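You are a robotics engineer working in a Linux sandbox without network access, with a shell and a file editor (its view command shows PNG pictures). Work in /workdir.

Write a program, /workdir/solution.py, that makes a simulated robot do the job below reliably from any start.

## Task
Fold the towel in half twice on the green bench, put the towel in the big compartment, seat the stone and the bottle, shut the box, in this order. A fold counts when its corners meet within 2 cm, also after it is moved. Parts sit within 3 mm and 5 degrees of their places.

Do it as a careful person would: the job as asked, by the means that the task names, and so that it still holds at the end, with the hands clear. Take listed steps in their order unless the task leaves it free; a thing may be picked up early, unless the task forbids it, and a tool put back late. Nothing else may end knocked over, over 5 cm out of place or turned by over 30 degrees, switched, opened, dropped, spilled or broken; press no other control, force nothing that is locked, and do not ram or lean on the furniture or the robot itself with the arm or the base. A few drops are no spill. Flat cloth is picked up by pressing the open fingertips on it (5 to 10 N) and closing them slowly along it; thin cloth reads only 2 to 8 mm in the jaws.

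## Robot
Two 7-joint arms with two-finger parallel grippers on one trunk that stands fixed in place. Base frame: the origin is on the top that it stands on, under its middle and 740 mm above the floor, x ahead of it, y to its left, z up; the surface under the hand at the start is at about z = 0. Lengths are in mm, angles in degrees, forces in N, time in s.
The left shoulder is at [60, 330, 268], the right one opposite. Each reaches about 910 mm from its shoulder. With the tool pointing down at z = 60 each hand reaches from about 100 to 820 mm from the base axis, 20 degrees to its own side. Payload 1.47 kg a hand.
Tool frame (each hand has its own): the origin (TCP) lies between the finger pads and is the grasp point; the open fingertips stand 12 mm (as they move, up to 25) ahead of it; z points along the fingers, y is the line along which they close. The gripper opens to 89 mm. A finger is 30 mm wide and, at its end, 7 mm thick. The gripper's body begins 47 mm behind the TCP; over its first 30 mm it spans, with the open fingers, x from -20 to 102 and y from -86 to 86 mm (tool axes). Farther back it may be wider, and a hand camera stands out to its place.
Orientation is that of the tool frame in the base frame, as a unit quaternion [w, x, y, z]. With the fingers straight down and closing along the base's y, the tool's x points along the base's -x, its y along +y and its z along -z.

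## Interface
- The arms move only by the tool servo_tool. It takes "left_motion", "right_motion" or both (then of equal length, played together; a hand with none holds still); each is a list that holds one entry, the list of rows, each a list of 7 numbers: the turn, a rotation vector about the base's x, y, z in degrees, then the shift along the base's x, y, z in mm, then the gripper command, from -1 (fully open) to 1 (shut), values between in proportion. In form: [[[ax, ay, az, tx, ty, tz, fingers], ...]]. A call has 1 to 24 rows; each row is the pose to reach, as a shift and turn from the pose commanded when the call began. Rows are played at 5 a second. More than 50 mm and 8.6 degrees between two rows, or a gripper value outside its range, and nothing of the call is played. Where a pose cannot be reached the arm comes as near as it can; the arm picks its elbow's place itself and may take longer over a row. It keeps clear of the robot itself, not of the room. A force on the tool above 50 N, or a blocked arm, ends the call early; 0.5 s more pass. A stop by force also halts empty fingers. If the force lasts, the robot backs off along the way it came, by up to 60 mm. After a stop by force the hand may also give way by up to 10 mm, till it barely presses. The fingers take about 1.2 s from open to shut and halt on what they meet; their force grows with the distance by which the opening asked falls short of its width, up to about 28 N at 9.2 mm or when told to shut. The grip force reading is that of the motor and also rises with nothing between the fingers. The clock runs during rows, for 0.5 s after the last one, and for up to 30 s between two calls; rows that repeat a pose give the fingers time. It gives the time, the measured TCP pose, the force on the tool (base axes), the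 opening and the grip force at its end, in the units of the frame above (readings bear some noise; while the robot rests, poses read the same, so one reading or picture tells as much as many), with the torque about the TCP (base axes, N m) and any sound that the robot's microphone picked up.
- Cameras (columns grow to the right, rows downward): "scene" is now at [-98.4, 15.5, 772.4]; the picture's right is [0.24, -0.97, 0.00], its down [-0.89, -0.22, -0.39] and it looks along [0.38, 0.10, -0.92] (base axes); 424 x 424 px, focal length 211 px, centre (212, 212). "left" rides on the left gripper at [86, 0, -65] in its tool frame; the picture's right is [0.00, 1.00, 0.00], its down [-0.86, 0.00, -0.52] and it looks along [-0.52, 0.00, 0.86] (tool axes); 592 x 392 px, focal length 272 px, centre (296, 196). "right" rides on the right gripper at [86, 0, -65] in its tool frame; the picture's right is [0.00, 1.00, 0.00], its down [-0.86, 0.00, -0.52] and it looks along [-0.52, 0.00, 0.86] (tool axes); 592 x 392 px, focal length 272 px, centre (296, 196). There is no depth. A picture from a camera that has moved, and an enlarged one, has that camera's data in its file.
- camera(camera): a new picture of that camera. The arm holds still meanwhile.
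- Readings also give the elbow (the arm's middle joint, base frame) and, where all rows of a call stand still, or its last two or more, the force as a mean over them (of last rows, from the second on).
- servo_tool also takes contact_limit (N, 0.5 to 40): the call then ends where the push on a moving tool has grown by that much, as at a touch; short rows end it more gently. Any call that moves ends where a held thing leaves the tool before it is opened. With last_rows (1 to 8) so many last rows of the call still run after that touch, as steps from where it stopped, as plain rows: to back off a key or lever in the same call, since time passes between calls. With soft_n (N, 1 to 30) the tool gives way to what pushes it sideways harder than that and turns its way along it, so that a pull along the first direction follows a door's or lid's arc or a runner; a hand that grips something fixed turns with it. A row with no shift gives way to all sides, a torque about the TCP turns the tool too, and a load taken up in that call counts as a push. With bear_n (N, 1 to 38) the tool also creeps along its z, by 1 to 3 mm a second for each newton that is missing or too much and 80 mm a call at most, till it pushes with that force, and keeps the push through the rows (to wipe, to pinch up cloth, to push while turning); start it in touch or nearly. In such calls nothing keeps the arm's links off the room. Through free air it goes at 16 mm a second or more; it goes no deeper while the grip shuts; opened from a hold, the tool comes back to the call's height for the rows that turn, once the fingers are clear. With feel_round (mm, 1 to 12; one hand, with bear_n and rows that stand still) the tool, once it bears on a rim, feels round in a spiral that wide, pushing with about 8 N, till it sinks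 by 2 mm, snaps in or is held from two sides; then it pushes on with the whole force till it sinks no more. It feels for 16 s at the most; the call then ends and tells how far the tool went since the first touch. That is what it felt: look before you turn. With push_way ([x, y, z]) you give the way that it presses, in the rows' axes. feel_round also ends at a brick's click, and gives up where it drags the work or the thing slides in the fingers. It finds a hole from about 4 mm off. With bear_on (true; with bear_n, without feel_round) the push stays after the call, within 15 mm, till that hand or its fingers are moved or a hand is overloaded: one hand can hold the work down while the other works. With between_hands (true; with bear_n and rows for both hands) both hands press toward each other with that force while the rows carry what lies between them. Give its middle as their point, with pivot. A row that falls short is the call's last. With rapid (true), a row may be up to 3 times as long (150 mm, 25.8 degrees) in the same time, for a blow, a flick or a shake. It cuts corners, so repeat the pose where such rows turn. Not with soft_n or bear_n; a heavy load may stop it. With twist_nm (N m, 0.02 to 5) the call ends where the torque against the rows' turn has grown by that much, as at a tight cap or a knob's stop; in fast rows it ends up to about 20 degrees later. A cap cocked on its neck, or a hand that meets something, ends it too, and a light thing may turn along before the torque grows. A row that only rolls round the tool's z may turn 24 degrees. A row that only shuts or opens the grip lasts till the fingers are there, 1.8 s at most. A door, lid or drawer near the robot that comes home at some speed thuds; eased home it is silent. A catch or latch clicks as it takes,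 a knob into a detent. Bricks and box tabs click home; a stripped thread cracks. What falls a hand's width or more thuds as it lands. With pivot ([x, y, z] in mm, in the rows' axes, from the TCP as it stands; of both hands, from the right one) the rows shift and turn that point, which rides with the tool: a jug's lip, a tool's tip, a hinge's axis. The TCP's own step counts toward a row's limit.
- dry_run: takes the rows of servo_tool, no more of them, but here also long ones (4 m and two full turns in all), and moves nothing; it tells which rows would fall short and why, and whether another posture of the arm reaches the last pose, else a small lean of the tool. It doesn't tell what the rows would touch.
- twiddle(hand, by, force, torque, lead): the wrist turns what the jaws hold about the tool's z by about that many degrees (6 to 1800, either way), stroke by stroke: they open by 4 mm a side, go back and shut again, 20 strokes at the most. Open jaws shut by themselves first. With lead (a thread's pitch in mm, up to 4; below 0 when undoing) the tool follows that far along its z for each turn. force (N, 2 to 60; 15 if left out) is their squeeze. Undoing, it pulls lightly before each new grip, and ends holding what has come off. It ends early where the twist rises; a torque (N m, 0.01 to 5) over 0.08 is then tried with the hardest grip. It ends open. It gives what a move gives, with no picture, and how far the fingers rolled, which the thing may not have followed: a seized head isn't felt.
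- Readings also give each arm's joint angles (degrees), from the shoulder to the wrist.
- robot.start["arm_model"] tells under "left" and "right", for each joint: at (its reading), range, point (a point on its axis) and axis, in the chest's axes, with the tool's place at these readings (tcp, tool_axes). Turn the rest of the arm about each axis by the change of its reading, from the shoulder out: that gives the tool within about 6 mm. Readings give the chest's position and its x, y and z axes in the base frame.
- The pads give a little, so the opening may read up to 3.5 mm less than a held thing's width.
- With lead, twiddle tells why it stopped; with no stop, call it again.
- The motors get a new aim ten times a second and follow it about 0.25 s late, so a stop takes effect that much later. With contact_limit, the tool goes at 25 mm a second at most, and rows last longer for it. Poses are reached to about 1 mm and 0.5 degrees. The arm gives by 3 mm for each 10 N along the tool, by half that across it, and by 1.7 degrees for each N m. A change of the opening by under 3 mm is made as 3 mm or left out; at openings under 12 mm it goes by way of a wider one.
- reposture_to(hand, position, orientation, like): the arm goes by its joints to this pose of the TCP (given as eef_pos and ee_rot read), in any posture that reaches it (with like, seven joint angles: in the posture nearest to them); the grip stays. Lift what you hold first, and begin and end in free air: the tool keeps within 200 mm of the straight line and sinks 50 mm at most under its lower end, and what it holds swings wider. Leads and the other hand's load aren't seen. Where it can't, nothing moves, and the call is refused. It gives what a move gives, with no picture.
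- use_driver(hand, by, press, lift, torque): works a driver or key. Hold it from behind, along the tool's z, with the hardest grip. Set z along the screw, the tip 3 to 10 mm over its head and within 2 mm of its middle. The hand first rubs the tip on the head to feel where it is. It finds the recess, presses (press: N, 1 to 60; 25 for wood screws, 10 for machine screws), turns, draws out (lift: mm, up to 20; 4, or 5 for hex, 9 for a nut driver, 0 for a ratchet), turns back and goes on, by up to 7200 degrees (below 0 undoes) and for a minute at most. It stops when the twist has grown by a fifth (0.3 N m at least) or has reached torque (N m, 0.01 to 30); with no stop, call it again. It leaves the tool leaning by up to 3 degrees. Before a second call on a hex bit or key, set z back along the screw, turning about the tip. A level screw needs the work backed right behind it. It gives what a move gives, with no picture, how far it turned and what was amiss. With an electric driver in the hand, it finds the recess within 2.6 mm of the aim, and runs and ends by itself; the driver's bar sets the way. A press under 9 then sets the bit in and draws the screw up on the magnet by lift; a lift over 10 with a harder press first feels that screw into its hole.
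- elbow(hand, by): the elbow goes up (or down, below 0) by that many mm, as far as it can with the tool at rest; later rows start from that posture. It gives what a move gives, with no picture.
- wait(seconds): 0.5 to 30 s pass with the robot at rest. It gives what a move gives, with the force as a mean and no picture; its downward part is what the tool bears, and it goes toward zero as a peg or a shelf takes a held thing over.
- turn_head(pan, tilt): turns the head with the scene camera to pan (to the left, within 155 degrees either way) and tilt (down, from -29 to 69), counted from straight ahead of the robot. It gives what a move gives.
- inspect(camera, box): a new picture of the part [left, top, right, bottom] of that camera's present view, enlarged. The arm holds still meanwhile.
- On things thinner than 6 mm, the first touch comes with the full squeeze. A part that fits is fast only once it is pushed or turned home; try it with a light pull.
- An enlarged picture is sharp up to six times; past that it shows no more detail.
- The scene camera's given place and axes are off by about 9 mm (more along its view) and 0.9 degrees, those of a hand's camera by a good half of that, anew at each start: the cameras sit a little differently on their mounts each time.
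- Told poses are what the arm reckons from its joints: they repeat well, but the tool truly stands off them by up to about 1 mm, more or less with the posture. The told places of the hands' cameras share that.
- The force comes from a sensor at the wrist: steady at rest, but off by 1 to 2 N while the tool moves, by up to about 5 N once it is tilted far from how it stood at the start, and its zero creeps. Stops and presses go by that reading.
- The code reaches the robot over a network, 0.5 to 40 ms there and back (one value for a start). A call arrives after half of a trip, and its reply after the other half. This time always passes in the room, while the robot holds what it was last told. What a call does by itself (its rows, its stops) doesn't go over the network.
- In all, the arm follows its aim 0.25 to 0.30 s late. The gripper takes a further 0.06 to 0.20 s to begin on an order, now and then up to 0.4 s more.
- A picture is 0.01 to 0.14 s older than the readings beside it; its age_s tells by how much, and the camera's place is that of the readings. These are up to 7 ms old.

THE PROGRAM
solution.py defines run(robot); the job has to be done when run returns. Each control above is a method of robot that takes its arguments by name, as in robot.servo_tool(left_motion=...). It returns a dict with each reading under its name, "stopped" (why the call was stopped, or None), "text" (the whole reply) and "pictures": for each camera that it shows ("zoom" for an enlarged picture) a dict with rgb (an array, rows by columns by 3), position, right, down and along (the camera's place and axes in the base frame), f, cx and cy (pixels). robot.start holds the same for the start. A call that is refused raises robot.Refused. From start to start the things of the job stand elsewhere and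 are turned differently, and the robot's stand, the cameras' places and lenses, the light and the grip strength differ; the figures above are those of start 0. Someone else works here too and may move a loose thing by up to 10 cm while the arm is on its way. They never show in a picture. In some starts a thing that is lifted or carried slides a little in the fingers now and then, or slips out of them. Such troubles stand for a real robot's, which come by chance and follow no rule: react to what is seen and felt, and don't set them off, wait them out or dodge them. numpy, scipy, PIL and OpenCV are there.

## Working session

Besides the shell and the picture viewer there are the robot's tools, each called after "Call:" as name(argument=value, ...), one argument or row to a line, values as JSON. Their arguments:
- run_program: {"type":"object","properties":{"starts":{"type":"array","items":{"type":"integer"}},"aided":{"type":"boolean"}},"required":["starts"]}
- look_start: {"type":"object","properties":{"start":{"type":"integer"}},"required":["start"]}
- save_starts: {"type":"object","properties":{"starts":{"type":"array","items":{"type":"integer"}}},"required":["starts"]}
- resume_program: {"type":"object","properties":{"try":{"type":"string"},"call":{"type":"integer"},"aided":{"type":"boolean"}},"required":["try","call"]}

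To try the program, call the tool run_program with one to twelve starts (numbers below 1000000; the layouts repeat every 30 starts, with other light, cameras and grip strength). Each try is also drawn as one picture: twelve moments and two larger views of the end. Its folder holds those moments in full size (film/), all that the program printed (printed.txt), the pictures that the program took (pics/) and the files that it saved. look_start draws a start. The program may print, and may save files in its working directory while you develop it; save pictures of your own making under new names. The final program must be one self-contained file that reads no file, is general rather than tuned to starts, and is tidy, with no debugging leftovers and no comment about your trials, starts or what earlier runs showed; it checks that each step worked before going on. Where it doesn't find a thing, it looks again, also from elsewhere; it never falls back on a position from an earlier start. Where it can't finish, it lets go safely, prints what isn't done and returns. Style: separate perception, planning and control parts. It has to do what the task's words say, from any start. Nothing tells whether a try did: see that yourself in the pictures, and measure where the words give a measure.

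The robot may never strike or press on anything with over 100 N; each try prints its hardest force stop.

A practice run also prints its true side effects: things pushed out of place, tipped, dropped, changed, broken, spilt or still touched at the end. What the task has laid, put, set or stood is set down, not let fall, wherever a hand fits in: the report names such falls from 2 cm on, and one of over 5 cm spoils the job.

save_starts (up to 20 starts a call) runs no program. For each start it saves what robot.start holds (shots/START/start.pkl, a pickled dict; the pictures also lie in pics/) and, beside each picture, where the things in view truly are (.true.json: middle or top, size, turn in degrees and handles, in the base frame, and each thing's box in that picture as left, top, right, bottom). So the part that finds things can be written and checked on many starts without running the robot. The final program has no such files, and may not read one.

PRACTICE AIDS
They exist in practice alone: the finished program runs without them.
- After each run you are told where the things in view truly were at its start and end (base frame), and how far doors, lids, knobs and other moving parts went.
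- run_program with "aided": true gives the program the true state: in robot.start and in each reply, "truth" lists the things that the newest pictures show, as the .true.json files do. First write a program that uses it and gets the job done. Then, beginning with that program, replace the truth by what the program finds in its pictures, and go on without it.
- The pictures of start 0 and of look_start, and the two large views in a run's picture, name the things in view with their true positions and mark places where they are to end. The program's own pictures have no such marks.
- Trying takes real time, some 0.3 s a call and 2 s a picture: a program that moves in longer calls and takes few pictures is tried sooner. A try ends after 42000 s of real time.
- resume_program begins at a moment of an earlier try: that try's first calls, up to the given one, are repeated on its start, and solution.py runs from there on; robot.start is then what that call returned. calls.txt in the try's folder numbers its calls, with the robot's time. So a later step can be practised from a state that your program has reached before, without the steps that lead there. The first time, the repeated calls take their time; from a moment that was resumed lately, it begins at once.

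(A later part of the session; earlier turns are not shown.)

View /workdir/dev/m.png

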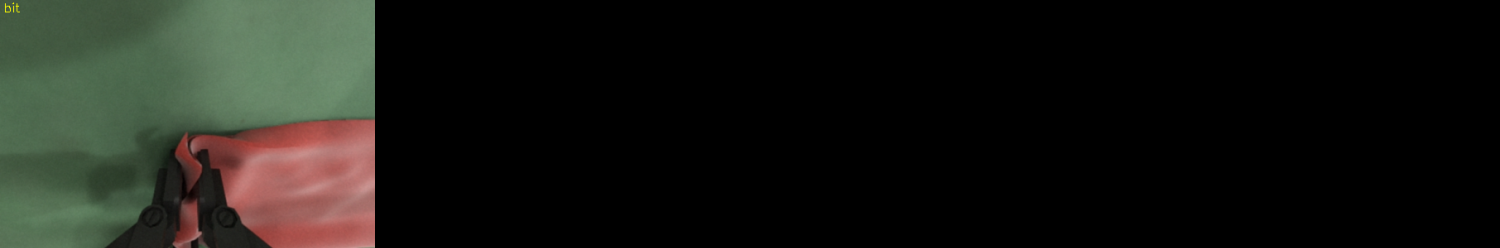

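```bash
cd /workdir && sed -i 's/    arms.play({hand: \[arc(s) for s in np.linspace(0, .5, 15)/    arms.move({hand: arc(0)}); arms.play({hand: [arc(s) for s in np.linspace(0, .5, 15)/' dev/e4.py && python3 dev/build.py dev/tail.py dev/res.py dev/side.py dev/e4.py
echo '[{"inset":66,"W":54,"inner":40,"h":2,"F":8,"anchor":0.7,"land":42,"end":-1,"twist":[0,30,70,80,70,30],"wipes":[[-95,66,0],[-95,60,45],[-85,45,-20]]}]' > dev/queue.json
```

```text
(no output)
```

Call:
resume_program(
  try="039_start19",
  call=121,
  aided=true,
)

```text
start 19: the program ran to its end; ended at 355 s after 31 calls; force stops 0; side effects: none; picture: runs/066_start19/film.png
truly, at the start (base frame, mm): towel middle [291.0, -171.0, 14.0], its own corners [[273.0, -173.0, 1.0], [237.0, -217.0, 13.0], [243.0, -240.0, 10.0], [372.0, -79.0, 1.0]], 30% lying open; green bench top [314.0, -164.0, 0.0], turned -87.0 degrees; cleaning kit box middle [255.0, -574.0, 31.0], turned -89.0 degrees; oilstone middle [37.0, 219.0, 13.0], turned 171.0 degrees; dropper bottle middle [377.0, -21.0, 23.0], turned -50.0 degrees; kit box lid middle [258.0, 199.0, 20.0], turned 176.0 degrees
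truly, at the end (base frame, mm): towel middle [358.0, -226.0, 6.0], its own corners [[356.0, -317.0, 17.0], [358.0, -341.0, 5.0], [344.0, -319.0, 1.0], [357.0, -315.0, 1.0]], 28% lying open; green bench top [314.0, -164.0, 0.0], turned -87.0 degrees; big compartment top [224.0, -575.0, 6.0], turned -89.0 degrees; cleaning kit box middle [255.0, -574.0, 31.0], turned -89.0 degrees; oilstone middle [37.0, 219.0, 13.0], turned 171.0 degrees; dropper bottle middle [532.0, -574.0, 14.0], turned -85.0 degrees; kit box lid middle [258.0, 199.0, 20.0], turned 176.0 degrees
{'inset': 66, 'W': 54, 'inner': 40, 'h': 2, 'F': 8, 'anchor': 0.7, 'land': 42, 'end': -1, 'twist': [0, 30, 70, 80, 70, 30], 'wipes': [[-95, 66, 0], [-95, 60, 45], [-85, 45, -20]]}
Jaw(hand='left', side=1, lean=0.0) 59.89457249049881 1.0
TOWEL start open 0.5 top 19.0 [[-295, 5, 2], [-292, -5, 1], [-1, -3, 8], [1, 3, 1]] dist [10, 11, 291, 292, 295, 296]
TOWEL bit 3.6 open 0.46 top 28.0 [[-290, 21, 3], [-298, 15, 6], [-6, -3, 6], [-3, 5, 1]] dist [10, 10, 285, 288, 293, 296]
TOWEL landed open 0.23 top 47.0 [[-87, 46, 5], [-90, 35, 9], [-8, -6, 7], [-3, 4, 1]] dist [12, 13, 92, 93, 93, 94]
TOWEL end open 0.23 top 42.0 [[-87, 35, 6], [-87, 35, 10], [-2, -9, 4], [3, 0, 1]] dist [4, 11, 96, 96, 96, 97]
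TOWEL wiped open 0.27 top 28.0 [[5, -7, 20], [22, -21, 9], [-3, -14, 1], [3, -1, 1]] dist [14, 20, 22, 24, 27, 29]
ls.items()}, **options)
                      ^^^^^^^^^^^^^^^^^^^^^^^^^^^^^^^^^^^^^^^^^^^^
  File "solution.py", line 1572, in play
    raise Trouble(stopped or "out of reach")
<run_path>.Trouble: stopped in row 4 (left hand): the held thing left the tool; the commanded pose is now the measured one
```

```bash
cd /workdir && python3 dev/cat.py 065 066
```

```text
(no output)
```

View /workdir/dev/m.png

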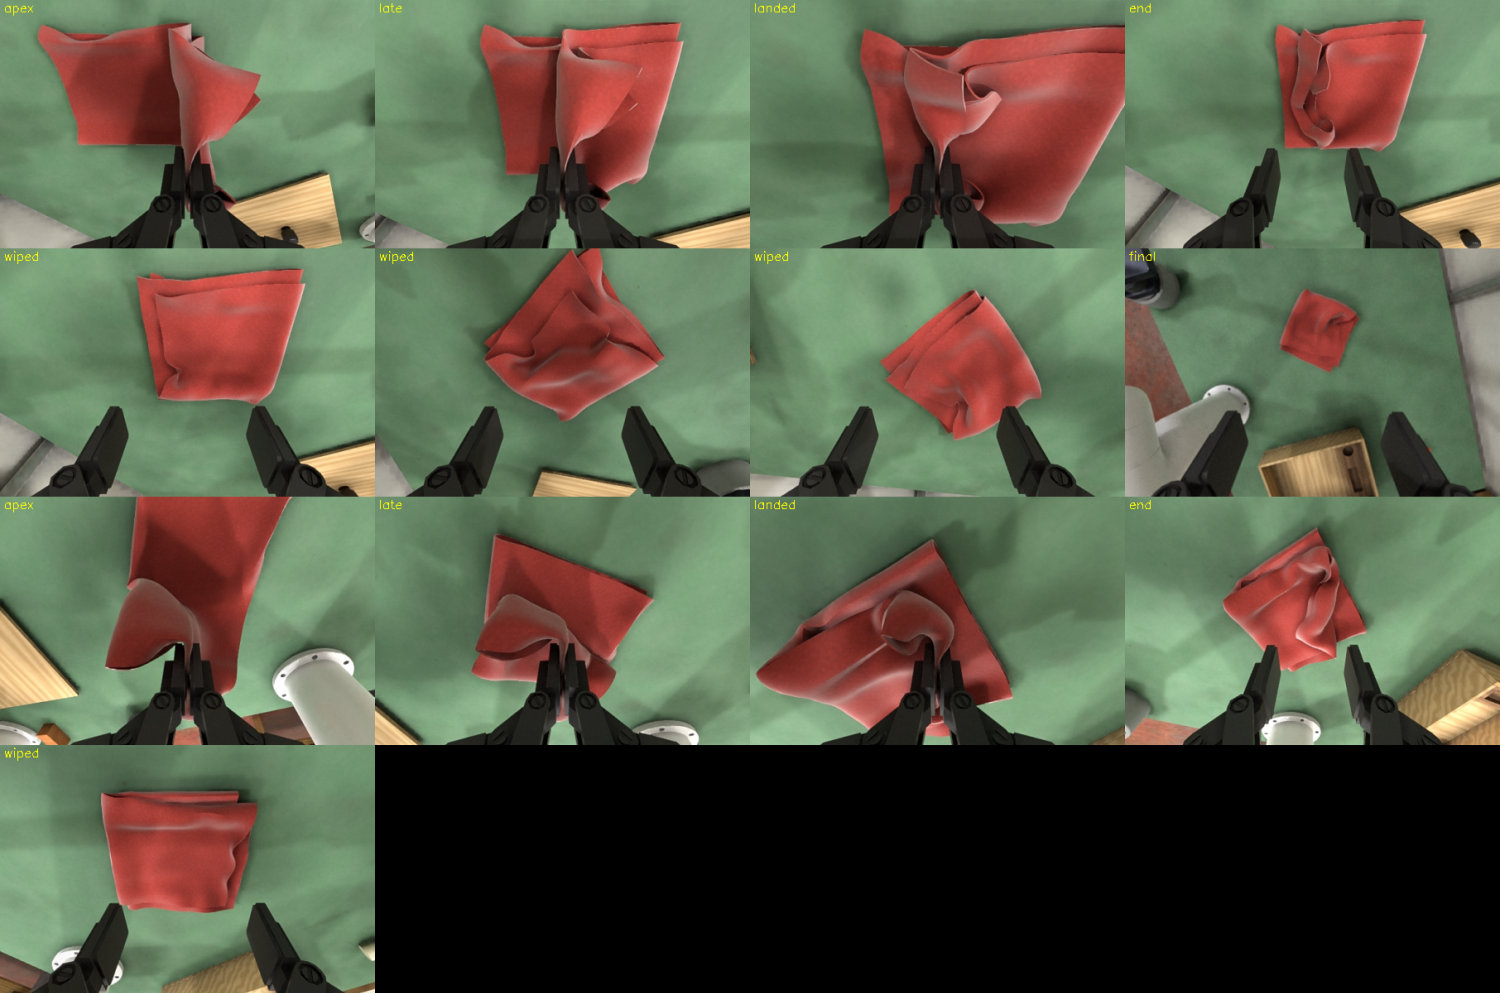

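```bash
cd /workdir && ls runs/039_start19/s*.pkl; grep -E "TOWEL|COURSE|bitten|span|resting" runs/039_start19/log.txt | cut -c1-330; sed -n 95,101p runs/039_start19/calls.txt | cut -c1-120
```

```text
runs/039_start19/s036.pkl
runs/039_start19/s071.pkl
runs/039_start19/s096.pkl
runs/039_start19/s121.pkl
runs/039_start19/s143.pkl
[36 55s] TOWEL seen open 0.3 top 54.0 [[273, -173, 1], [237, -217, 13], [243, -240, 10], [372, -79, 1]] dist [24, 58, 74, 137, 193, 207]
[52 109s] COURSE Stroke(kind='spread', offsets=(0.0,), width=150.0, length=325.0) (Jaw(hand='right', side=1, lean=0.0),) 81.53 [[372.0, -130.0, -164.0]] [ 352. -264.  135.]
[59 127s] bitten [(2.5, 27.9)]
[71 158s] TOWEL seen open 0.46 top 45.0 [[230, -76, 1], [110, -39, 3], [271, -159, 1], [393, -259, 1]] dist [93, 126, 158, 201, 245, 358]
[71 158s] COURSE Stroke(kind='spread', offsets=(97.5, -47.5), width=295.0, length=325.0) (Jaw(hand='right', side=1, lean=4.565217391304348), Jaw(hand='left', side=-1, lean=4.565217391304348)) 67.93 [[354.0, -227.0, -144.0], [255.0, -120.0, -136.0]] [308.  22. -90.]
[82 216s] bitten [(2.9, 9.0), (2.5, 27.9)]
[85 222s] span 152.04
[86 224s] _course_for_span -> . cpu 0.3
[96 243s] TOWEL seen open 0.87 top 30.0 [[236, -7, 1], [185, -245, 3], [466, -251, 1], [444, 50, 1]] dist [216, 243, 281, 302, 335, 393]
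[96 243s] COURSE Stroke(kind='halve', offsets=(102.5, -102.5), width=305.0, length=240.0) (Jaw(hand='left', side=1, lean=0.0), Jaw(hand='right', side=-1, lean=16.0)) 29.93 [[238.0, -239.0, 76.0], [412.0, -237.0, 94.0]] [ 242. -220.   60.]
[106 280s] bitten [(2.5, 10.2), (2.5, 9.5)]
[109 286s] span 201.51
[109 286s] _course_for_span -> . cpu 0.0
[112 290s] resting [Corner(index=np.int64(833), point=array([ 108.3, -148.8]), inward=np.float64(17.033755865498957), merit=np.float64(0.9612143645317662)), Corner(index=np.int64(1), point=array([ 362.7, -300.2]), inward=np.float64(98.10443703804772), merit=np.float64(0.6471589135360727))]
[121 304s] TOWEL seen open 0.5 top 19.0 [[109, -146, 2], [106, -157, 1], [349, -317, 8], [354, -312, 1]] dist [10, 11, 291, 292, 295, 296]
[121 304s] COURSE Stroke(kind='quarter', offsets=(28.25, -59.75), width=152.5, length=240.0) (Jaw(hand='right', side=1, lean=12.0), Jaw(hand='left', side=-1, lean=12.0)) 12.97 [[364.0, -273.0, 146.0], [419.0, -204.0, 146.0]] [ 418. -286.  135.]
[130 328s] bitten [(3.2, 27.7), (3.2, 3.6)]
[134 336s] resting [Corner(index=np.int64(8), point=array([ 349. , -345.8]), inward=np.float64(108.36299034367508), merit=np.float64(0.14585439827791136)), Corner(index=np.int64(103), point=array([ 421.7, -287. ]), inward=np.float64(161.43973356859772), merit=np.float64(0.13145913201227605))]
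[143 355s] TOWEL seen open 0.28 top 24.0 [[342, -348, 1], [336, -333, 5], [372, -338, 19], [366, -331, 5]] dist [17, 17, 30, 30, 36, 39]
[143 355s] COURSE Stroke(kind='stow', offsets=(0.0,), width=152.5, length=240.0) (Jaw(hand='right', side=-1, lean=0.0),) 4.55 [[357.0, -321.0, 95.0]] [ 224.5 -575.9   46.6]
[150 368s] bitten [(3.6, 28.3)]
[158 384s] TOWEL stowed open 0.3 top 75.0 [[156, -624, 7], [201, -452, 15], [156, -641, 17], [173, -636, 14]] dist [18, 20, 22, 178, 186, 194]
95 242.6 s servo_tool
96 242.6 s camera
97 257.4 s reposture_to
98 258.7 s servo_tool
99 261.0 s reposture_to
100 263.0 s reposture_to
101 266.0 s reposture_to
```

```bash
cd /workdir && cat > dev/e9.py <<'E'
def run(robot):
  try:
    V = pop_variant(); print(V)
    place, _ = restore(robot, V.get('state', '039_start19/s096.pkl')); arms = place.arms
    cam = [h for h in HANDS if np.abs(arms.joints(h) - resting_posture(h)).max() > 3][0]
    T = place.towel = Towel([place.eyes.look(cam)], place.bench)
    f = Folder(place, Packer(place)); cache = '/workdir/dev/course9.pkl'
    if not os.path.exists(cache):
        c, approach = f._choose(unfolding_holds(T)); pickle.dump(([vars(j) for j in c.stance], c.station, c.carry, c.lay, approach), open(cache, 'wb'))
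    js, st, carry, lay, approach = pickle.load(open(cache, 'rb')); course = Course(HALVE, tuple(Jaw(**j) for j in js), st, carry, lay, 0)
    f._bite(course, approach); hs = f.hands; f._glide(course.carry[1:], 32.0, settle=2); span = f._stretch(FULL_SPAN + 14) - 2; print(span, course.stance)
    lay = [widened(s, span) for s in course.lay]; f._glide(lay[:-1], 24.0, settle=1)
    landing, st = f._aim_at_edge(course); tw('aim', st)
    def S(along, z, tilt=0.): return widened(np.array([np.r_[placed(st, along, o), z, tilt] for o in HALVE.offsets]), span)
    def play(states, ws=None, **o): arms.play({h: [f._poses(s, max(w, 3.))[h] for s, w in zip(states, [3.] * len(states) if ws is None else ws)] for h in hs}, None if ws is None else dict.fromkeys(hs, ws), **o)
    def both(tag):
        for h in hs: snap(place, h, None, tag)
        tw(tag, st)
    L = V.get('land', 34.); both('aim')
    f._glide([S(L + 20, 40.), S(L, V.get('z', 7.))], 20., settle=1); both('landed')
    ws = np.linspace(0, 60., 4)[1:]; play([S(L - w / 2, V.get('z', 7.)) for w in ws], ws); tw('open', st)
    if V.get('squeegee'):
        play([S(L - 30 - d, V['squeegee'], -8.) for d in np.linspace(0, L + 5, 6)], [60.] * 6)
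    arms.move(f._poses(S(L - 30, 70.), 60.), step=20.); both('released')
    for a, h in V.get('wipes', []):
        def P(w, z): return S(a - w / 2 - 3.5, z, -np.degrees(np.arctan2(h, w + 7)))
        arms.grip(dict.fromkeys(hs, 14.)); arms.move(f._poses(P(14., 60.), 14.)); arms.move(f._poses(P(14., 16.), 14.), step=20., settle=1); arms.move(f._poses(P(14., 6.), 14.), step=6., contact_limit=5.)
        ws = np.r_[[14.] * 3, np.linspace(14, 88, 11)[1:], 88]; play([P(w, 6.) for w in ws], ws, bear_n=V.get('sF', 3.))
        arms.move(f._poses(P(88., 70.), 88.), step=20.); both('wiped')
    f.let_go(88.)
    place.find_towel(placed(st, 70.)[:2]); keep(place, HALVE, st); print('calls', _S['calls'], [h for h in HANDS if np.abs(arms.joints(h) - resting_posture(h)).max() > 3])
  except Exception: print(traceback.format_exc()[-300:])
E
python3 dev/build.py dev/tail.py dev/res.py dev/side.py dev/e9.py
echo '[{"wipes":[[72,2.5]]},{"squeegee":7}]' > dev/queue.json
```

```text
(no output)
```

Call:
resume_program(
  try="039_start19",
  call=96,
  aided=true,
)

```text
start 19: the program ran to its end; ended at 337 s after 42 calls; force stops 0; side effects: none; picture: runs/067_start19/film.png
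truly, at the start (base frame, mm): towel middle [291.0, -171.0, 14.0], its own corners [[273.0, -173.0, 1.0], [237.0, -217.0, 13.0], [243.0, -240.0, 10.0], [372.0, -79.0, 1.0]], 30% lying open; green bench top [314.0, -164.0, 0.0], turned -87.0 degrees; cleaning kit box middle [255.0, -574.0, 31.0], turned -89.0 degrees; oilstone middle [37.0, 219.0, 13.0], turned 171.0 degrees; dropper bottle middle [377.0, -21.0, 23.0], turned -50.0 degrees; kit box lid middle [258.0, 199.0, 20.0], turned 176.0 degrees
truly, at the end (base frame, mm): towel middle [264.0, -159.0, 3.0], its own corners [[99.0, -146.0, 1.0], [96.0, -133.0, 2.0], [355.0, -283.0, 3.0], [353.0, -298.0, 2.0]], 51% lying open; green bench top [314.0, -164.0, 0.0], turned -87.0 degrees; big compartment top [224.0, -575.0, 6.0], turned -89.0 degrees; cleaning kit box middle [255.0, -574.0, 31.0], turned -89.0 degrees; oilstone middle [37.0, 219.0, 13.0], turned 171.0 degrees; dropper bottle middle [532.0, -574.0, 14.0], turned -85.0 degrees; kit box lid middle [258.0, 199.0, 20.0], turned 176.0 degrees
{'wipes': [[72, 2.5]]}
204.14720988924313 (Jaw(hand='left', side=1, lean=0.0), Jaw(hand='right', side=-1, lean=16.0))
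TOWEL aim open 0.57 top 103.0 [[1, 147, 1], [78, 130, 80], [120, -154, 88], [5, -149, 8]] dist [112, 140, 288, 296, 298, 335]
TOWEL aim open 0.57 top 103.0 [[1, 147, 1], [78, 131, 80], [120, -154, 88], [5, -149, 8]] dist [111, 140, 289, 296, 298, 335]
TOWEL landed open 0.5 top 25.0 [[-5, 146, 1], [10, 148, 3], [23, -145, 10], [6, -150, 8]] dist [15, 18, 293, 293, 297, 298]
TOWEL open open 0.51 top 19.0 [[-5, 146, 1], [5, 157, 2], [13, -144, 3], [5, -150, 1]] dist [10, 15, 291, 297, 302, 308]
TOWEL released open 0.51 top 19.0 [[-5, 146, 1], [5, 157, 2], [13, -144, 3], [5, -150, 1]] dist [10, 15, 291, 297, 302, 308]
TOWEL wiped open 0.51 top 17.0 [[-5, 147, 1], [4, 157, 2], [20, -142, 3], [6, -148, 2]] dist [13, 15, 290, 296, 299, 305]
calls 42 ['right']
```

Call:
resume_program(
  try="039_start19",
  call=96,
  aided=true,
)

```text
start 19: the program ran to its end; ended at 298 s after 35 calls; force stops 0; side effects: none; picture: runs/068_start19/film.png
truly, at the start (base frame, mm): towel middle [291.0, -171.0, 14.0], its own corners [[273.0, -173.0, 1.0], [237.0, -217.0, 13.0], [243.0, -240.0, 10.0], [372.0, -79.0, 1.0]], 30% lying open; green bench top [314.0, -164.0, 0.0], turned -87.0 degrees; cleaning kit box middle [255.0, -574.0, 31.0], turned -89.0 degrees; oilstone middle [37.0, 219.0, 13.0], turned 171.0 degrees; dropper bottle middle [377.0, -21.0, 23.0], turned -50.0 degrees; kit box lid middle [258.0, 199.0, 20.0], turned 176.0 degrees
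truly, at the end (base frame, mm): towel middle [258.0, -186.0, 2.0], its own corners [[93.0, -174.0, 4.0], [90.0, -172.0, 7.0], [349.0, -321.0, 4.0], [347.0, -325.0, 2.0]], 51% lying open; green bench top [314.0, -164.0, 0.0], turned -87.0 degrees; big compartment top [224.0, -575.0, 6.0], turned -89.0 degrees; cleaning kit box middle [255.0, -574.0, 31.0], turned -89.0 degrees; oilstone middle [37.0, 219.0, 13.0], turned 171.0 degrees; dropper bottle middle [532.0, -574.0, 14.0], turned -85.0 degrees; kit box lid middle [258.0, 199.0, 20.0], turned 176.0 degrees
{'squeegee': 7}
200.09289331237156 (Jaw(hand='left', side=1, lean=0.0), Jaw(hand='right', side=-1, lean=16.0))
TOWEL aim open 0.55 top 113.0 [[4, 146, 6], [136, 139, 113], [108, -154, 91], [4, -149, 8]] dist [133, 170, 295, 295, 329, 333]
TOWEL aim open 0.56 top 114.0 [[4, 146, 6], [136, 140, 114], [109, -154, 91], [4, -149, 8]] dist [133, 170, 295, 296, 329, 334]
TOWEL landed open 0.51 top 40.0 [[1, 146, 6], [36, 152, 40], [19, -147, 15], [5, -150, 8]] dist [16, 49, 294, 296, 301, 305]
TOWEL open open 0.51 top 18.0 [[0, 147, 4], [1, 151, 7], [9, -149, 5], [2, -149, 3]] dist [5, 7, 296, 297, 300, 300]
TOWEL released open 0.51 top 18.0 [[-33, 147, 4], [-33, 151, 7], [-27, -148, 4], [-32, -149, 2]] dist [5, 5, 295, 296, 299, 299]
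calls 35 ['right']
```

```bash
cd /workdir && python3 dev/cat.py 067 068
```

```text
(no output)
```

View /workdir/dev/m.png

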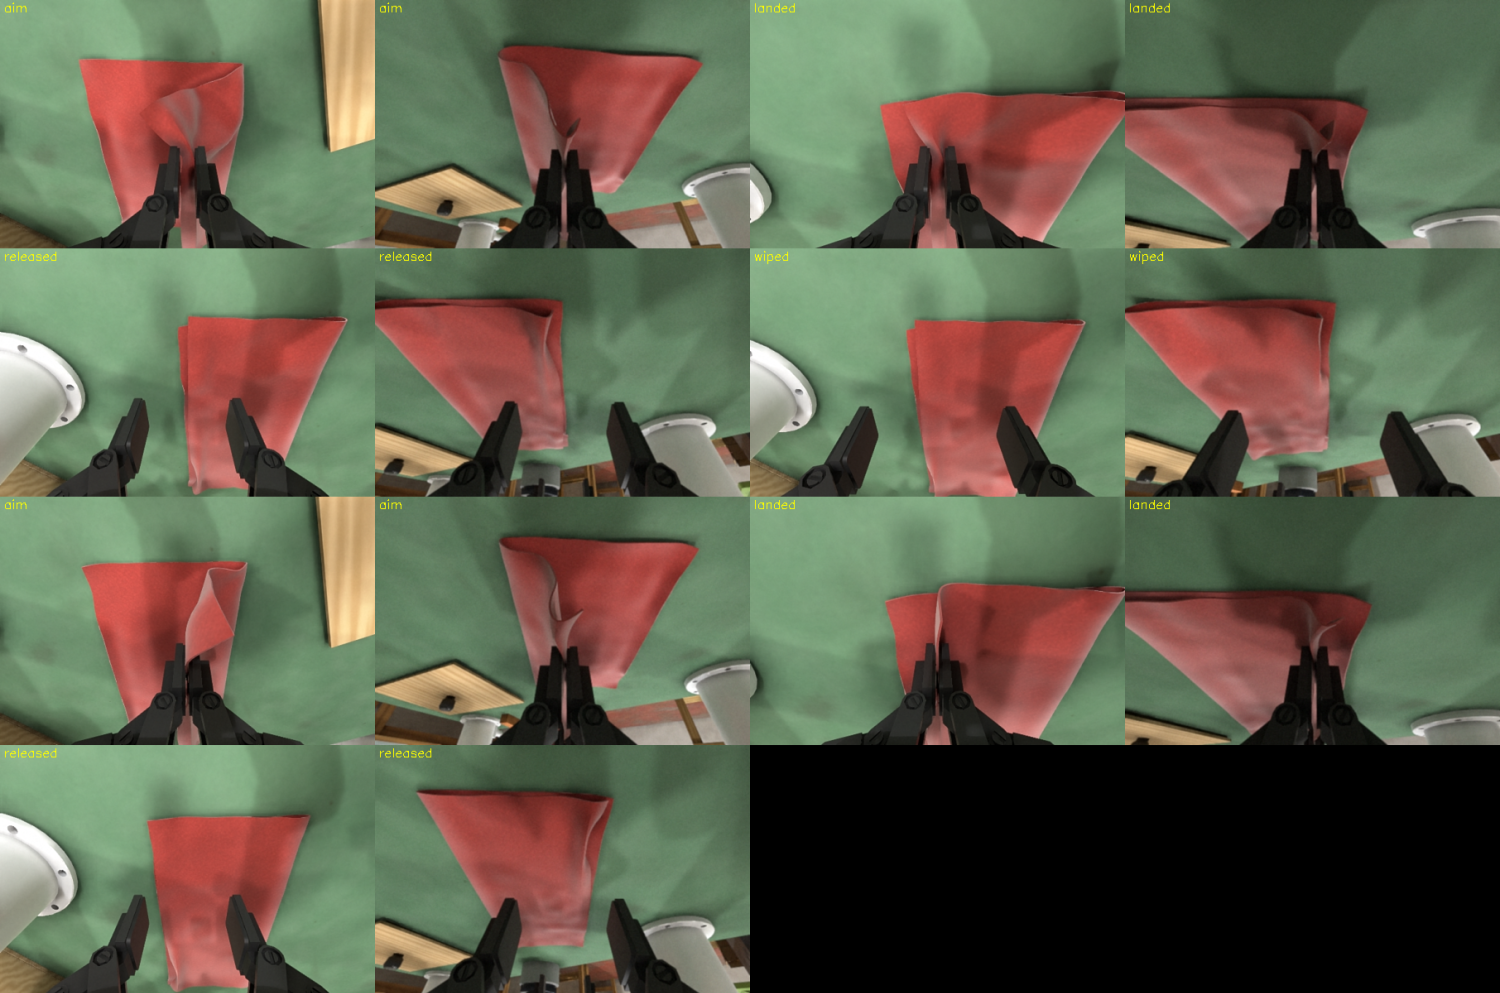

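```bash
cd /workdir && tail -2 runs/068_start19/calls.txt; ls runs/068_start19/s*.pkl; python3 - <<'E'
s=open('/workdir/dev/e4.py').read()
s=s.replace("; snap(place, hand, None, 'apex')","").replace("; snap(place, hand, None, 'late')","")
s=s.replace("    arms.play({hand: [arc(s) for s in np.linspace(.8, 1, 12)","""    d = Rect(out[:2], out[2], (0, 0)).inward(KK()[far]).mean(0); ref = placed(ref, *d); out = placed(out, *d)
    arms.play({hand: [arc(s) for s in np.linspace(.8, 1, 12)""")
open('/workdir/dev/e4.py','w').write(s)
s=open('/workdir/src/h_control.py').read()
E
python3 dev/build.py dev/tail.py dev/res.py dev/side.py dev/e4.py
python3 - <<'E'
import json
b=dict(state='068_start19/s035.pkl',inset=78,W=54,inner=40,h=2,F=8,anchor=0.7,land=40,end=-1,wipes=[[-92,78,0]],sh=5,sF=4)
json.dump([b,dict(b,end=1),dict(b,twist=[0,15,35,35,30,0])],open('/workdir/dev/queue.json','w'))
E
```

```text
130 298.4 s servo_tool
131 298.4 s camera
runs/068_start19/s035.pkl
```

Call:
resume_program(
  try="068_start19",
  call=131,
  aided=true,
)

```text
start 19: the program ran to its end; ended at 347 s after 29 calls; force stops 0; side effects: none; picture: runs/069_start19/film.png
truly, at the start (base frame, mm): towel middle [291.0, -171.0, 14.0], its own corners [[273.0, -173.0, 1.0], [237.0, -217.0, 13.0], [243.0, -240.0, 10.0], [372.0, -79.0, 1.0]], 30% lying open; green bench top [314.0, -164.0, 0.0], turned -87.0 degrees; cleaning kit box middle [255.0, -574.0, 31.0], turned -89.0 degrees; oilstone middle [37.0, 219.0, 13.0], turned 171.0 degrees; dropper bottle middle [377.0, -21.0, 23.0], turned -50.0 degrees; kit box lid middle [258.0, 199.0, 20.0], turned 176.0 degrees
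truly, at the end (base frame, mm): towel middle [308.0, -220.0, 5.0], its own corners [[334.0, -303.0, 22.0], [341.0, -317.0, 14.0], [335.0, -316.0, 3.0], [335.0, -320.0, 1.0]], 26% lying open; green bench top [314.0, -164.0, 0.0], turned -87.0 degrees; big compartment top [224.0, -575.0, 6.0], turned -89.0 degrees; cleaning kit box middle [255.0, -574.0, 31.0], turned -89.0 degrees; oilstone middle [37.0, 219.0, 13.0], turned 171.0 degrees; dropper bottle middle [532.0, -574.0, 14.0], turned -85.0 degrees; kit box lid middle [258.0, 199.0, 20.0], turned 176.0 degrees
{'state': '068_start19/s035.pkl', 'inset': 78, 'W': 54, 'inner': 40, 'h': 2, 'F': 8, 'anchor': 0.7, 'land': 40, 'end': -1, 'wipes': [[-92, 78, 0]], 'sh': 5, 'sF': 4}
Jaw(hand='left', side=1, lean=0.0) 63.4691157751584 1.0
TOWEL start open 0.51 top 18.0 [[-295, 0, 4], [-299, 0, 7], [0, 2, 4], [0, -2, 2]] dist [5, 5, 295, 296, 299, 299]
TOWEL bit 7.2 open 0.47 top 28.0 [[-295, 12, 8], [-299, 10, 13], [-2, 3, 5], [-2, -1, 3]] dist [5, 6, 293, 294, 297, 297]
TOWEL landed open 0.26 top 44.0 [[-70, 20, 18], [-58, 22, 44], [0, 2, 5], [0, -3, 2]] dist [5, 29, 72, 73, 75, 76]
TOWEL end open 0.27 top 46.0 [[-61, 24, 46], [-3, 2, 14], [-8, 1, 3], [-7, -3, 1]] dist [5, 12, 15, 70, 72, 76]
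TOWEL wiped open 0.26 top 28.0 [[-17, 9, 22], [-4, 0, 14], [-10, -2, 3], [-8, -5, 1]] dist [4, 13, 15, 18, 23, 27]
calls 29
```

Call:
resume_program(
  try="068_start19",
  call=131,
  aided=true,
)

```text
start 19: the program ran to its end; ended at 345 s after 29 calls; force stops 0; side effects: none; picture: runs/070_start19/film.png
truly, at the start (base frame, mm): towel middle [291.0, -171.0, 14.0], its own corners [[273.0, -173.0, 1.0], [237.0, -217.0, 13.0], [243.0, -240.0, 10.0], [372.0, -79.0, 1.0]], 30% lying open; green bench top [314.0, -164.0, 0.0], turned -87.0 degrees; cleaning kit box middle [255.0, -574.0, 31.0], turned -89.0 degrees; oilstone middle [37.0, 219.0, 13.0], turned 171.0 degrees; dropper bottle middle [377.0, -21.0, 23.0], turned -50.0 degrees; kit box lid middle [258.0, 199.0, 20.0], turned 176.0 degrees
truly, at the end (base frame, mm): towel middle [186.0, -141.0, 4.0], its own corners [[100.0, -174.0, 2.0], [97.0, -172.0, 5.0], [73.0, -153.0, 5.0], [83.0, -160.0, 16.0]], 28% lying open; green bench top [314.0, -164.0, 0.0], turned -87.0 degrees; big compartment top [224.0, -575.0, 6.0], turned -89.0 degrees; cleaning kit box middle [255.0, -574.0, 31.0], turned -89.0 degrees; oilstone middle [37.0, 219.0, 13.0], turned 171.0 degrees; dropper bottle middle [532.0, -574.0, 14.0], turned -85.0 degrees; kit box lid middle [258.0, 199.0, 20.0], turned 176.0 degrees
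{'state': '068_start19/s035.pkl', 'inset': 78, 'W': 54, 'inner': 40, 'h': 2, 'F': 8, 'anchor': 0.7, 'land': 40, 'end': 1, 'wipes': [[-92, 78, 0]], 'sh': 5, 'sF': 4}
Jaw(hand='left', side=-1, lean=0.0) 74.69455893135697 -1.0
TOWEL start open 0.51 top 18.0 [[-2, 0, 4], [2, 0, 7], [-297, -2, 4], [-297, 2, 2]] dist [5, 5, 295, 296, 299, 299]
TOWEL bit 5.8 open 0.48 top 25.0 [[-10, -2, 5], [-5, -2, 7], [-308, -24, 13], [-302, -8, 1]] dist [5, 20, 292, 296, 299, 303]
TOWEL landed open 0.24 top 38.0 [[5, -2, 5], [10, -1, 8], [-70, -20, 35], [-62, -4, 9]] dist [5, 32, 67, 72, 83, 86]
TOWEL end open 0.24 top 26.0 [[2, -2, 5], [6, -3, 8], [-68, -3, 14], [-65, 0, 8]] dist [5, 7, 67, 71, 71, 74]
TOWEL wiped open 0.28 top 18.0 [[-1, -2, 2], [3, -2, 5], [33, -6, 5], [21, -5, 16]] dist [5, 16, 21, 26, 31, 34]
calls 29
```

Call:
resume_program(
  try="068_start19",
  call=131,
  aided=true,
)

```text
start 19: the program ran to its end; ended at 348 s after 29 calls; force stops 0; side effects: none; picture: runs/071_start19/film.png
truly, at the start (base frame, mm): towel middle [291.0, -171.0, 14.0], its own corners [[273.0, -173.0, 1.0], [237.0, -217.0, 13.0], [243.0, -240.0, 10.0], [372.0, -79.0, 1.0]], 30% lying open; green bench top [314.0, -164.0, 0.0], turned -87.0 degrees; cleaning kit box middle [255.0, -574.0, 31.0], turned -89.0 degrees; oilstone middle [37.0, 219.0, 13.0], turned 171.0 degrees; dropper bottle middle [377.0, -21.0, 23.0], turned -50.0 degrees; kit box lid middle [258.0, 199.0, 20.0], turned 176.0 degrees
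truly, at the end (base frame, mm): towel middle [312.0, -226.0, 6.0], its own corners [[336.0, -316.0, 18.0], [346.0, -323.0, 9.0], [334.0, -322.0, 3.0], [335.0, -325.0, 1.0]], 26% lying open; green bench top [314.0, -164.0, 0.0], turned -87.0 degrees; big compartment top [224.0, -575.0, 6.0], turned -89.0 degrees; cleaning kit box middle [255.0, -574.0, 31.0], turned -89.0 degrees; oilstone middle [37.0, 219.0, 13.0], turned 171.0 degrees; dropper bottle middle [532.0, -574.0, 14.0], turned -85.0 degrees; kit box lid middle [258.0, 199.0, 20.0], turned 176.0 degrees
{'state': '068_start19/s035.pkl', 'inset': 78, 'W': 54, 'inner': 40, 'h': 2, 'F': 8, 'anchor': 0.7, 'land': 40, 'end': -1, 'wipes': [[-92, 78, 0]], 'sh': 5, 'sF': 4, 'twist': [0, 15, 35, 35, 30, 0]}
Jaw(hand='left', side=1, lean=0.0) 63.45120895957062 1.0
TOWEL start open 0.51 top 18.0 [[-295, 0, 4], [-299, 0, 7], [0, 2, 4], [0, -2, 2]] dist [5, 5, 295, 296, 299, 299]
TOWEL bit 6.5 open 0.46 top 24.0 [[-298, 10, 14], [-297, 12, 16], [-8, 4, 4], [-6, -1, 2]] dist [3, 6, 289, 290, 291, 292]
TOWEL landed open 0.25 top 41.0 [[-73, 20, 13], [-64, 23, 41], [-1, -4, 7], [2, -8, 3]] dist [6, 30, 77, 77, 81, 82]
TOWEL end open 0.26 top 38.0 [[-78, 20, 12], [-71, 11, 38], [-1, -3, 6], [0, -8, 3]] dist [6, 29, 78, 81, 81, 84]
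TOWEL wiped open 0.26 top 27.0 [[-7, -2, 18], [6, -3, 9], [-5, -8, 3], [-3, -10, 1]] dist [4, 13, 14, 15, 16, 19]
calls 29
```

```bash
cd /workdir && python3 dev/cat.py 069 070 071
```

```text
(no output)
```

View /workdir/dev/m.png

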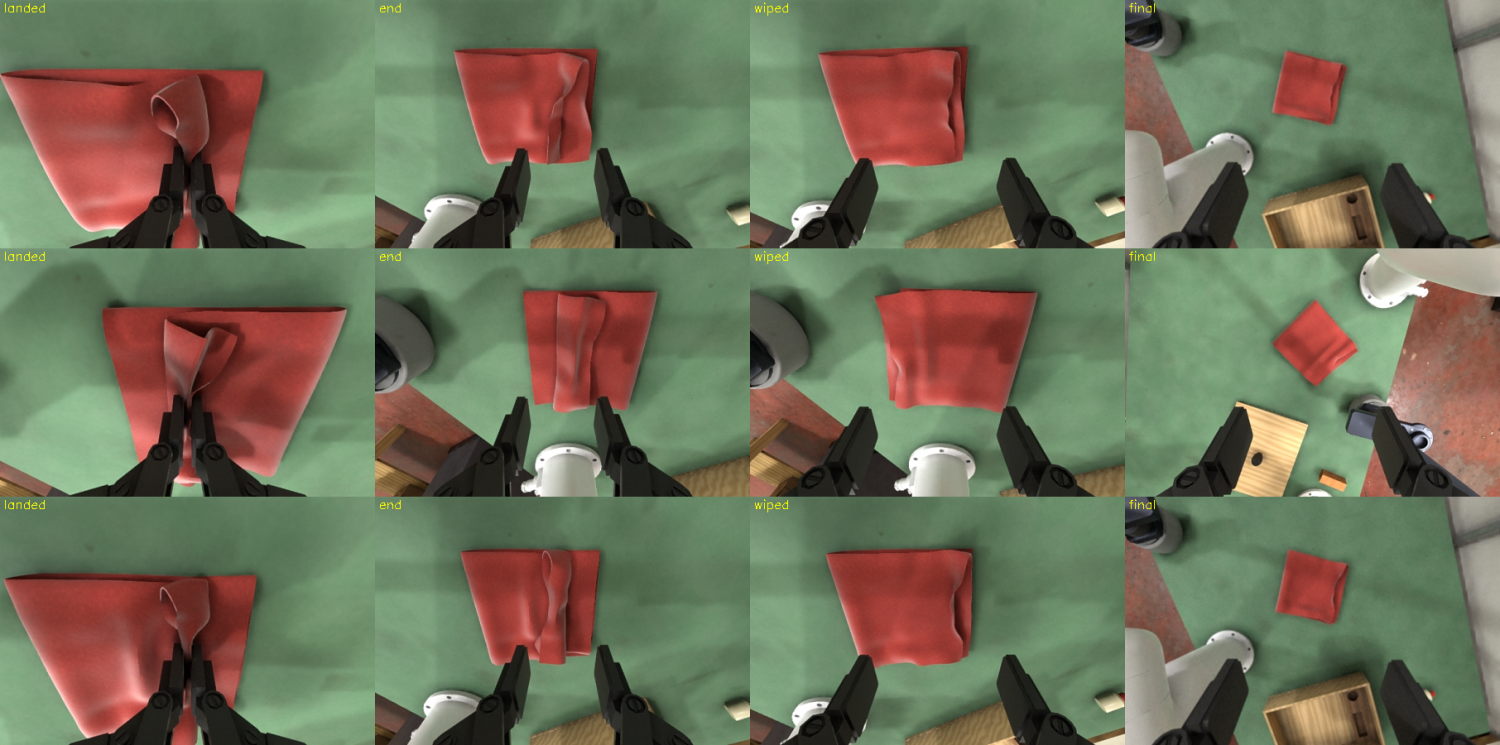

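```bash
cd /workdir && cat > dev/stow.py <<'E'
def stow(place, V):
    arms = place.arms; T = place.towel; K = KK(); R = T.prism; m = K[:, :2].mean(0); cs = R.corners(); c = cs[norm(cs - m).argmin()]
    diag = R.yaw + 45 + 90 * np.round((heading(R.centre - c) - R.yaw - 45) / 90)
    tip = np.r_[m, diag]; box = place.things['box']; centre = box.pose.outward(at_height(COMPARTMENT.centre, 0.0))[:2]
    W, inner, anchor = V.get('W', 70.), V.get('inner', 48.), V.get('anchor', .7); room = place.room.without('towel').with_open_box(); WAY = V['way']; TURN = V.get('turn', 0.)
    def S(f, along, z, tilt=0.): return np.r_[placed(f, along, 0., TURN), z, tilt][None]
    def B(w, z): return S(tip, inner, z) if TURN else S(tip, inner - W / 2 + anchor * (W - w) / 2, z, min(np.degrees(np.arctan2(V.get('h', 3.3), w + 7)), 7))
    opts = []
    for hand, side, k in itertools.product(HANDS, (1, -1), range(-2, 3)):
        jaw = Jaw(hand, side); st = np.r_[centre, diag + wrap(box.yaw + 45 - diag, 90) + 90 * k]; q = upright_posture(hand, jaw.pose(B(W, 0.)[0]))
        if not np.isnan(q).any() and not np.isnan(upright_posture(hand, jaw.pose(S(st, 0, 200)[0]))).any():
            opts.append((min(way_margin((jaw,), {hand: q}, [B(W, 3.), S(tip, 60, 270.), *[S(st, *w) for w in WAY]], room), 15) - abs(k), jaw, st))
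    m, jaw, st = max(opts, key=lambda o: o[0]); hand = jaw.hand; print(jaw, round(m))
    f = Folder.__new__(Folder); f.place, f.arms, f.stance = place, arms, (jaw,)
    tw('pre', tip)
    place.rest(other(hand)); arms.grip({hand: W}); place.travel(hand, jaw.pose(B(W, 90.)[0], W))
    arms.move(f._poses(B(W, 40.), W), settle=1); arms.move(f._poses(B(W, 8.), W), step=6., contact_limit=6.)
    ws = np.r_[[W] * 4, np.linspace(W, V.get('shut', 0.), 11)[1:], V.get('shut', 0.)]
    arms.play({hand: [jaw.pose(B(w, 8.)[0], max(w, 3.)) for w in ws]}, {hand: ws}, bear_n=V.get('F', 8.))
    f.state = B(0., 8.); arms.move(f._poses(f.state)); snap(place, hand, None, 'bit'); tw(f'bit {arms.width(hand)}', tip); place.eyes.look('scene')
    f._glide([S(tip, 70, 120.), S(tip, 120, 270.), S(st, *WAY[0])], 32., settle=2); zoom(place, 'scene', at_height(centre, 100.), 200., 'hang'); tw('hang', st)
    f._glide([S(st, *w) for w in WAY[1:]], 20., settle=1); tw('laid', st); snap(place, hand, None, 'laid')
    f.let_go(V.get('rel', 30.))
    place.look_at(at_height(centre, 10.), 300.); snap(place, [h for h in HANDS if np.abs(arms.joints(h) - resting_posture(h)).max() > 3][0], None, 'stowed'); tw('stowed', st)
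E
python3 - <<'E'
s=open('/workdir/dev/e4.py').read()
s=s.replace("print('calls', _S['calls'])","print('calls', _S['calls'], np.percentile(Rect(out[:2], out[2], (0, 0)).inward(place.towel.outline), (8, 92), axis=0).T.round(1).tolist())\n    if 'stow' in V: stow(place, V['stow'])")
s=s.replace("snap(place, hand, None, 'landed'); tw('landed', out)","""tw('landed', out)
    for it in range(V.get('fix', 0) + 1):
        O = Rect(out[:2], out[2], (0, 0)).inward((Tn := Towel([place.eyes.look(hand)], place.bench)).outline[Tn.free]); O = O[np.abs(side * O[:, 1] - 76) < 62]
        back, front = np.median(O[O[:, 0] < -100, 0]), np.median(O[O[:, 0] > -30, 0]); print('length', front - back, front)
        if it < V.get('fix', 0) and abs(front - back - V['len']) > 1.5:
            a2 = a1 + 2 * (front - back - V['len']); arms.move({hand: pose(jaw, min(a1, a2) - 15, 35.)}, step=15.); a1 = a2; arms.move({hand: pose(jaw, a1, 8.)}, step=12., settle=1)
        else: break""")
s=s.replace("; snap(place, hand, None, 'end'); tw('end', out)","; snap(place, hand, None, 'end')").replace("print(V)\n","pass\n").replace("    tw('start', out)\n","")
open('/workdir/dev/e4.py','w').write(s)
import json
b=dict(state='068_start19/s035.pkl',inset=78,W=54,inner=40,h=2,F=8,anchor=0.7,land=42,end=1,wipes=[[-92,78,0]],sh=5,sF=4,stow=dict(way=[[55,280],[65,200],[20,150],[-40,80],[-60,16]]))
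json.dump([b,dict(b,end=-1)],open('/workdir/dev/queue.json','w'))
E
python3 dev/build.py dev/tail.py dev/res.py dev/side.py dev/stow.py dev/e4.py
```

```text
(no output)
```

Call:
resume_program(
  try="068_start19",
  call=131,
  aided=true,
)

```text
start 19: the program ran to its end; ended at 353 s after 32 calls; force stops 0; side effects: none; picture: runs/072_start19/film.png
truly, at the start (base frame, mm): towel middle [291.0, -171.0, 14.0], its own corners [[273.0, -173.0, 1.0], [237.0, -217.0, 13.0], [243.0, -240.0, 10.0], [372.0, -79.0, 1.0]], 30% lying open; green bench top [314.0, -164.0, 0.0], turned -87.0 degrees; cleaning kit box middle [255.0, -574.0, 31.0], turned -89.0 degrees; oilstone middle [37.0, 219.0, 13.0], turned 171.0 degrees; dropper bottle middle [377.0, -21.0, 23.0], turned -50.0 degrees; kit box lid middle [258.0, 199.0, 20.0], turned 176.0 degrees
truly, at the end (base frame, mm): towel middle [178.0, -135.0, 5.0], its own corners [[89.0, -164.0, 1.0], [86.0, -163.0, 3.0], [83.0, -157.0, 34.0], [121.0, -182.0, 12.0]], 25% lying open; green bench top [314.0, -164.0, 0.0], turned -87.0 degrees; big compartment top [224.0, -575.0, 6.0], turned -89.0 degrees; cleaning kit box middle [255.0, -574.0, 31.0], turned -89.0 degrees; oilstone middle [37.0, 219.0, 13.0], turned 171.0 degrees; dropper bottle middle [532.0, -574.0, 14.0], turned -85.0 degrees; kit box lid middle [258.0, 199.0, 20.0], turned 176.0 degrees
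Jaw(hand='left', side=-1, lean=0.0) 74.69455893135697 -1.0
TOWEL bit 4.7 open 0.48 top 19.0 [[-10, -2, 5], [-7, -2, 7], [-308, -20, 2], [-306, -11, 1]] dist [4, 10, 296, 299, 299, 302]
TOWEL landed open 0.24 top 28.0 [[2, 1, 5], [6, 2, 7], [-75, -15, 16], [-66, -7, 16]] dist [5, 12, 70, 74, 80, 84]
length 145.71149848502228 12.781928918335066
TOWEL wiped open 0.25 top 34.0 [[15, -5, 1], [18, -4, 3], [24, -8, 34], [-22, -5, 12]] dist [4, 32, 34, 38, 41, 51]
calls 29 [[-123.6, 19.3], [-155.5, 2.0]]
Jaw(hand='right', side=1, lean=0.0) -28
TOWEL pre open 0.25 top 34.0 [[-5, 4, 1], [-8, 5, 3], [-10, 12, 34], [23, -20, 12]] dist [4, 32, 34, 38, 41, 51]
lace.travel(hand, jaw.pose(B(W, 90.)[0], W))
                                                   ~~~~~~~~~~~~^^^^^^^^^^^^^^^^^^^^^^^^^^^^^^^^^
  File "solution.py", line 1686, in travel
    raise Trouble(f"the {hand} arm cannot take that pose")
<run_path>.Trouble: the right arm cannot take that pose
```

Call:
resume_program(
  try="068_start19",
  call=131,
  aided=true,
)

```text
start 19: the program ran to its end; ended at 380 s after 49 calls; force stops 0; side effects: none; picture: runs/073_start19/film.png
truly, at the start (base frame, mm): towel middle [291.0, -171.0, 14.0], its own corners [[273.0, -173.0, 1.0], [237.0, -217.0, 13.0], [243.0, -240.0, 10.0], [372.0, -79.0, 1.0]], 30% lying open; green bench top [314.0, -164.0, 0.0], turned -87.0 degrees; cleaning kit box middle [255.0, -574.0, 31.0], turned -89.0 degrees; oilstone middle [37.0, 219.0, 13.0], turned 171.0 degrees; dropper bottle middle [377.0, -21.0, 23.0], turned -50.0 degrees; kit box lid middle [258.0, 199.0, 20.0], turned 176.0 degrees
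truly, at the end (base frame, mm): towel middle [234.0, -589.0, 11.0], its own corners [[295.0, -642.0, 32.0], [308.0, -637.0, 20.0], [307.0, -641.0, 17.0], [299.0, -648.0, 7.0]], 26% lying open; green bench top [314.0, -164.0, 0.0], turned -87.0 degrees; big compartment top [224.0, -575.0, 6.0], turned -89.0 degrees; cleaning kit box middle [255.0, -574.0, 31.0], turned -89.0 degrees; oilstone middle [37.0, 219.0, 13.0], turned 171.0 degrees; dropper bottle middle [532.0, -574.0, 14.0], turned -85.0 degrees; kit box lid middle [258.0, 199.0, 20.0], turned 176.0 degrees
Jaw(hand='left', side=1, lean=0.0) 63.4691157751584 1.0
TOWEL bit 7.9 open 0.48 top 24.0 [[-298, 9, 1], [-300, 13, 2], [-2, 3, 5], [-2, -1, 3]] dist [5, 5, 296, 297, 298, 298]
TOWEL landed open 0.26 top 39.0 [[-74, 14, 19], [-72, 23, 34], [-5, 1, 8], [-2, -2, 3]] dist [6, 18, 71, 75, 75, 81]
length 156.3020446305927 -0.7567135299828758
TOWEL wiped open 0.27 top 26.0 [[-14, 2, 19], [-3, 4, 12], [-10, -2, 6], [-8, -5, 3]] dist [4, 11, 13, 13, 14, 18]
calls 29 [[-161.4, -3.5], [-6.0, 151.3]]
Jaw(hand='right', side=-1, lean=0.0) 15
TOWEL pre open 0.27 top 26.0 [[5, 2, 19], [-1, -7, 12], [-1, 3, 6], [-4, 2, 3]] dist [4, 11, 13, 13, 14, 18]
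TOWEL bit 4.7 open 0.24 top 35.0 [[35, 4, 35], [36, -5, 12], [37, 2, 9], [36, 4, 5]] dist [5, 8, 12, 25, 26, 30]
TOWEL hang open 0.1 top 307.0 [[59, 1, 307], [56, -7, 284], [57, -1, 281], [56, 1, 276]] dist [5, 7, 12, 25, 26, 31]
TOWEL laid open 0.24 top 44.0 [[-55, 1, 44], [-58, -8, 21], [-57, -2, 18], [-58, 0, 13]] dist [5, 7, 11, 25, 26, 31]
TOWEL stowed open 0.26 top 32.0 [[-97, 0, 32], [-103, -13, 20], [-105, -9, 17], [-104, 1, 7]] dist [5, 15, 18, 19, 19, 26]
```

```bash
cd /workdir && python3 dev/cat.py 072 073
```

```text
(no output)
```

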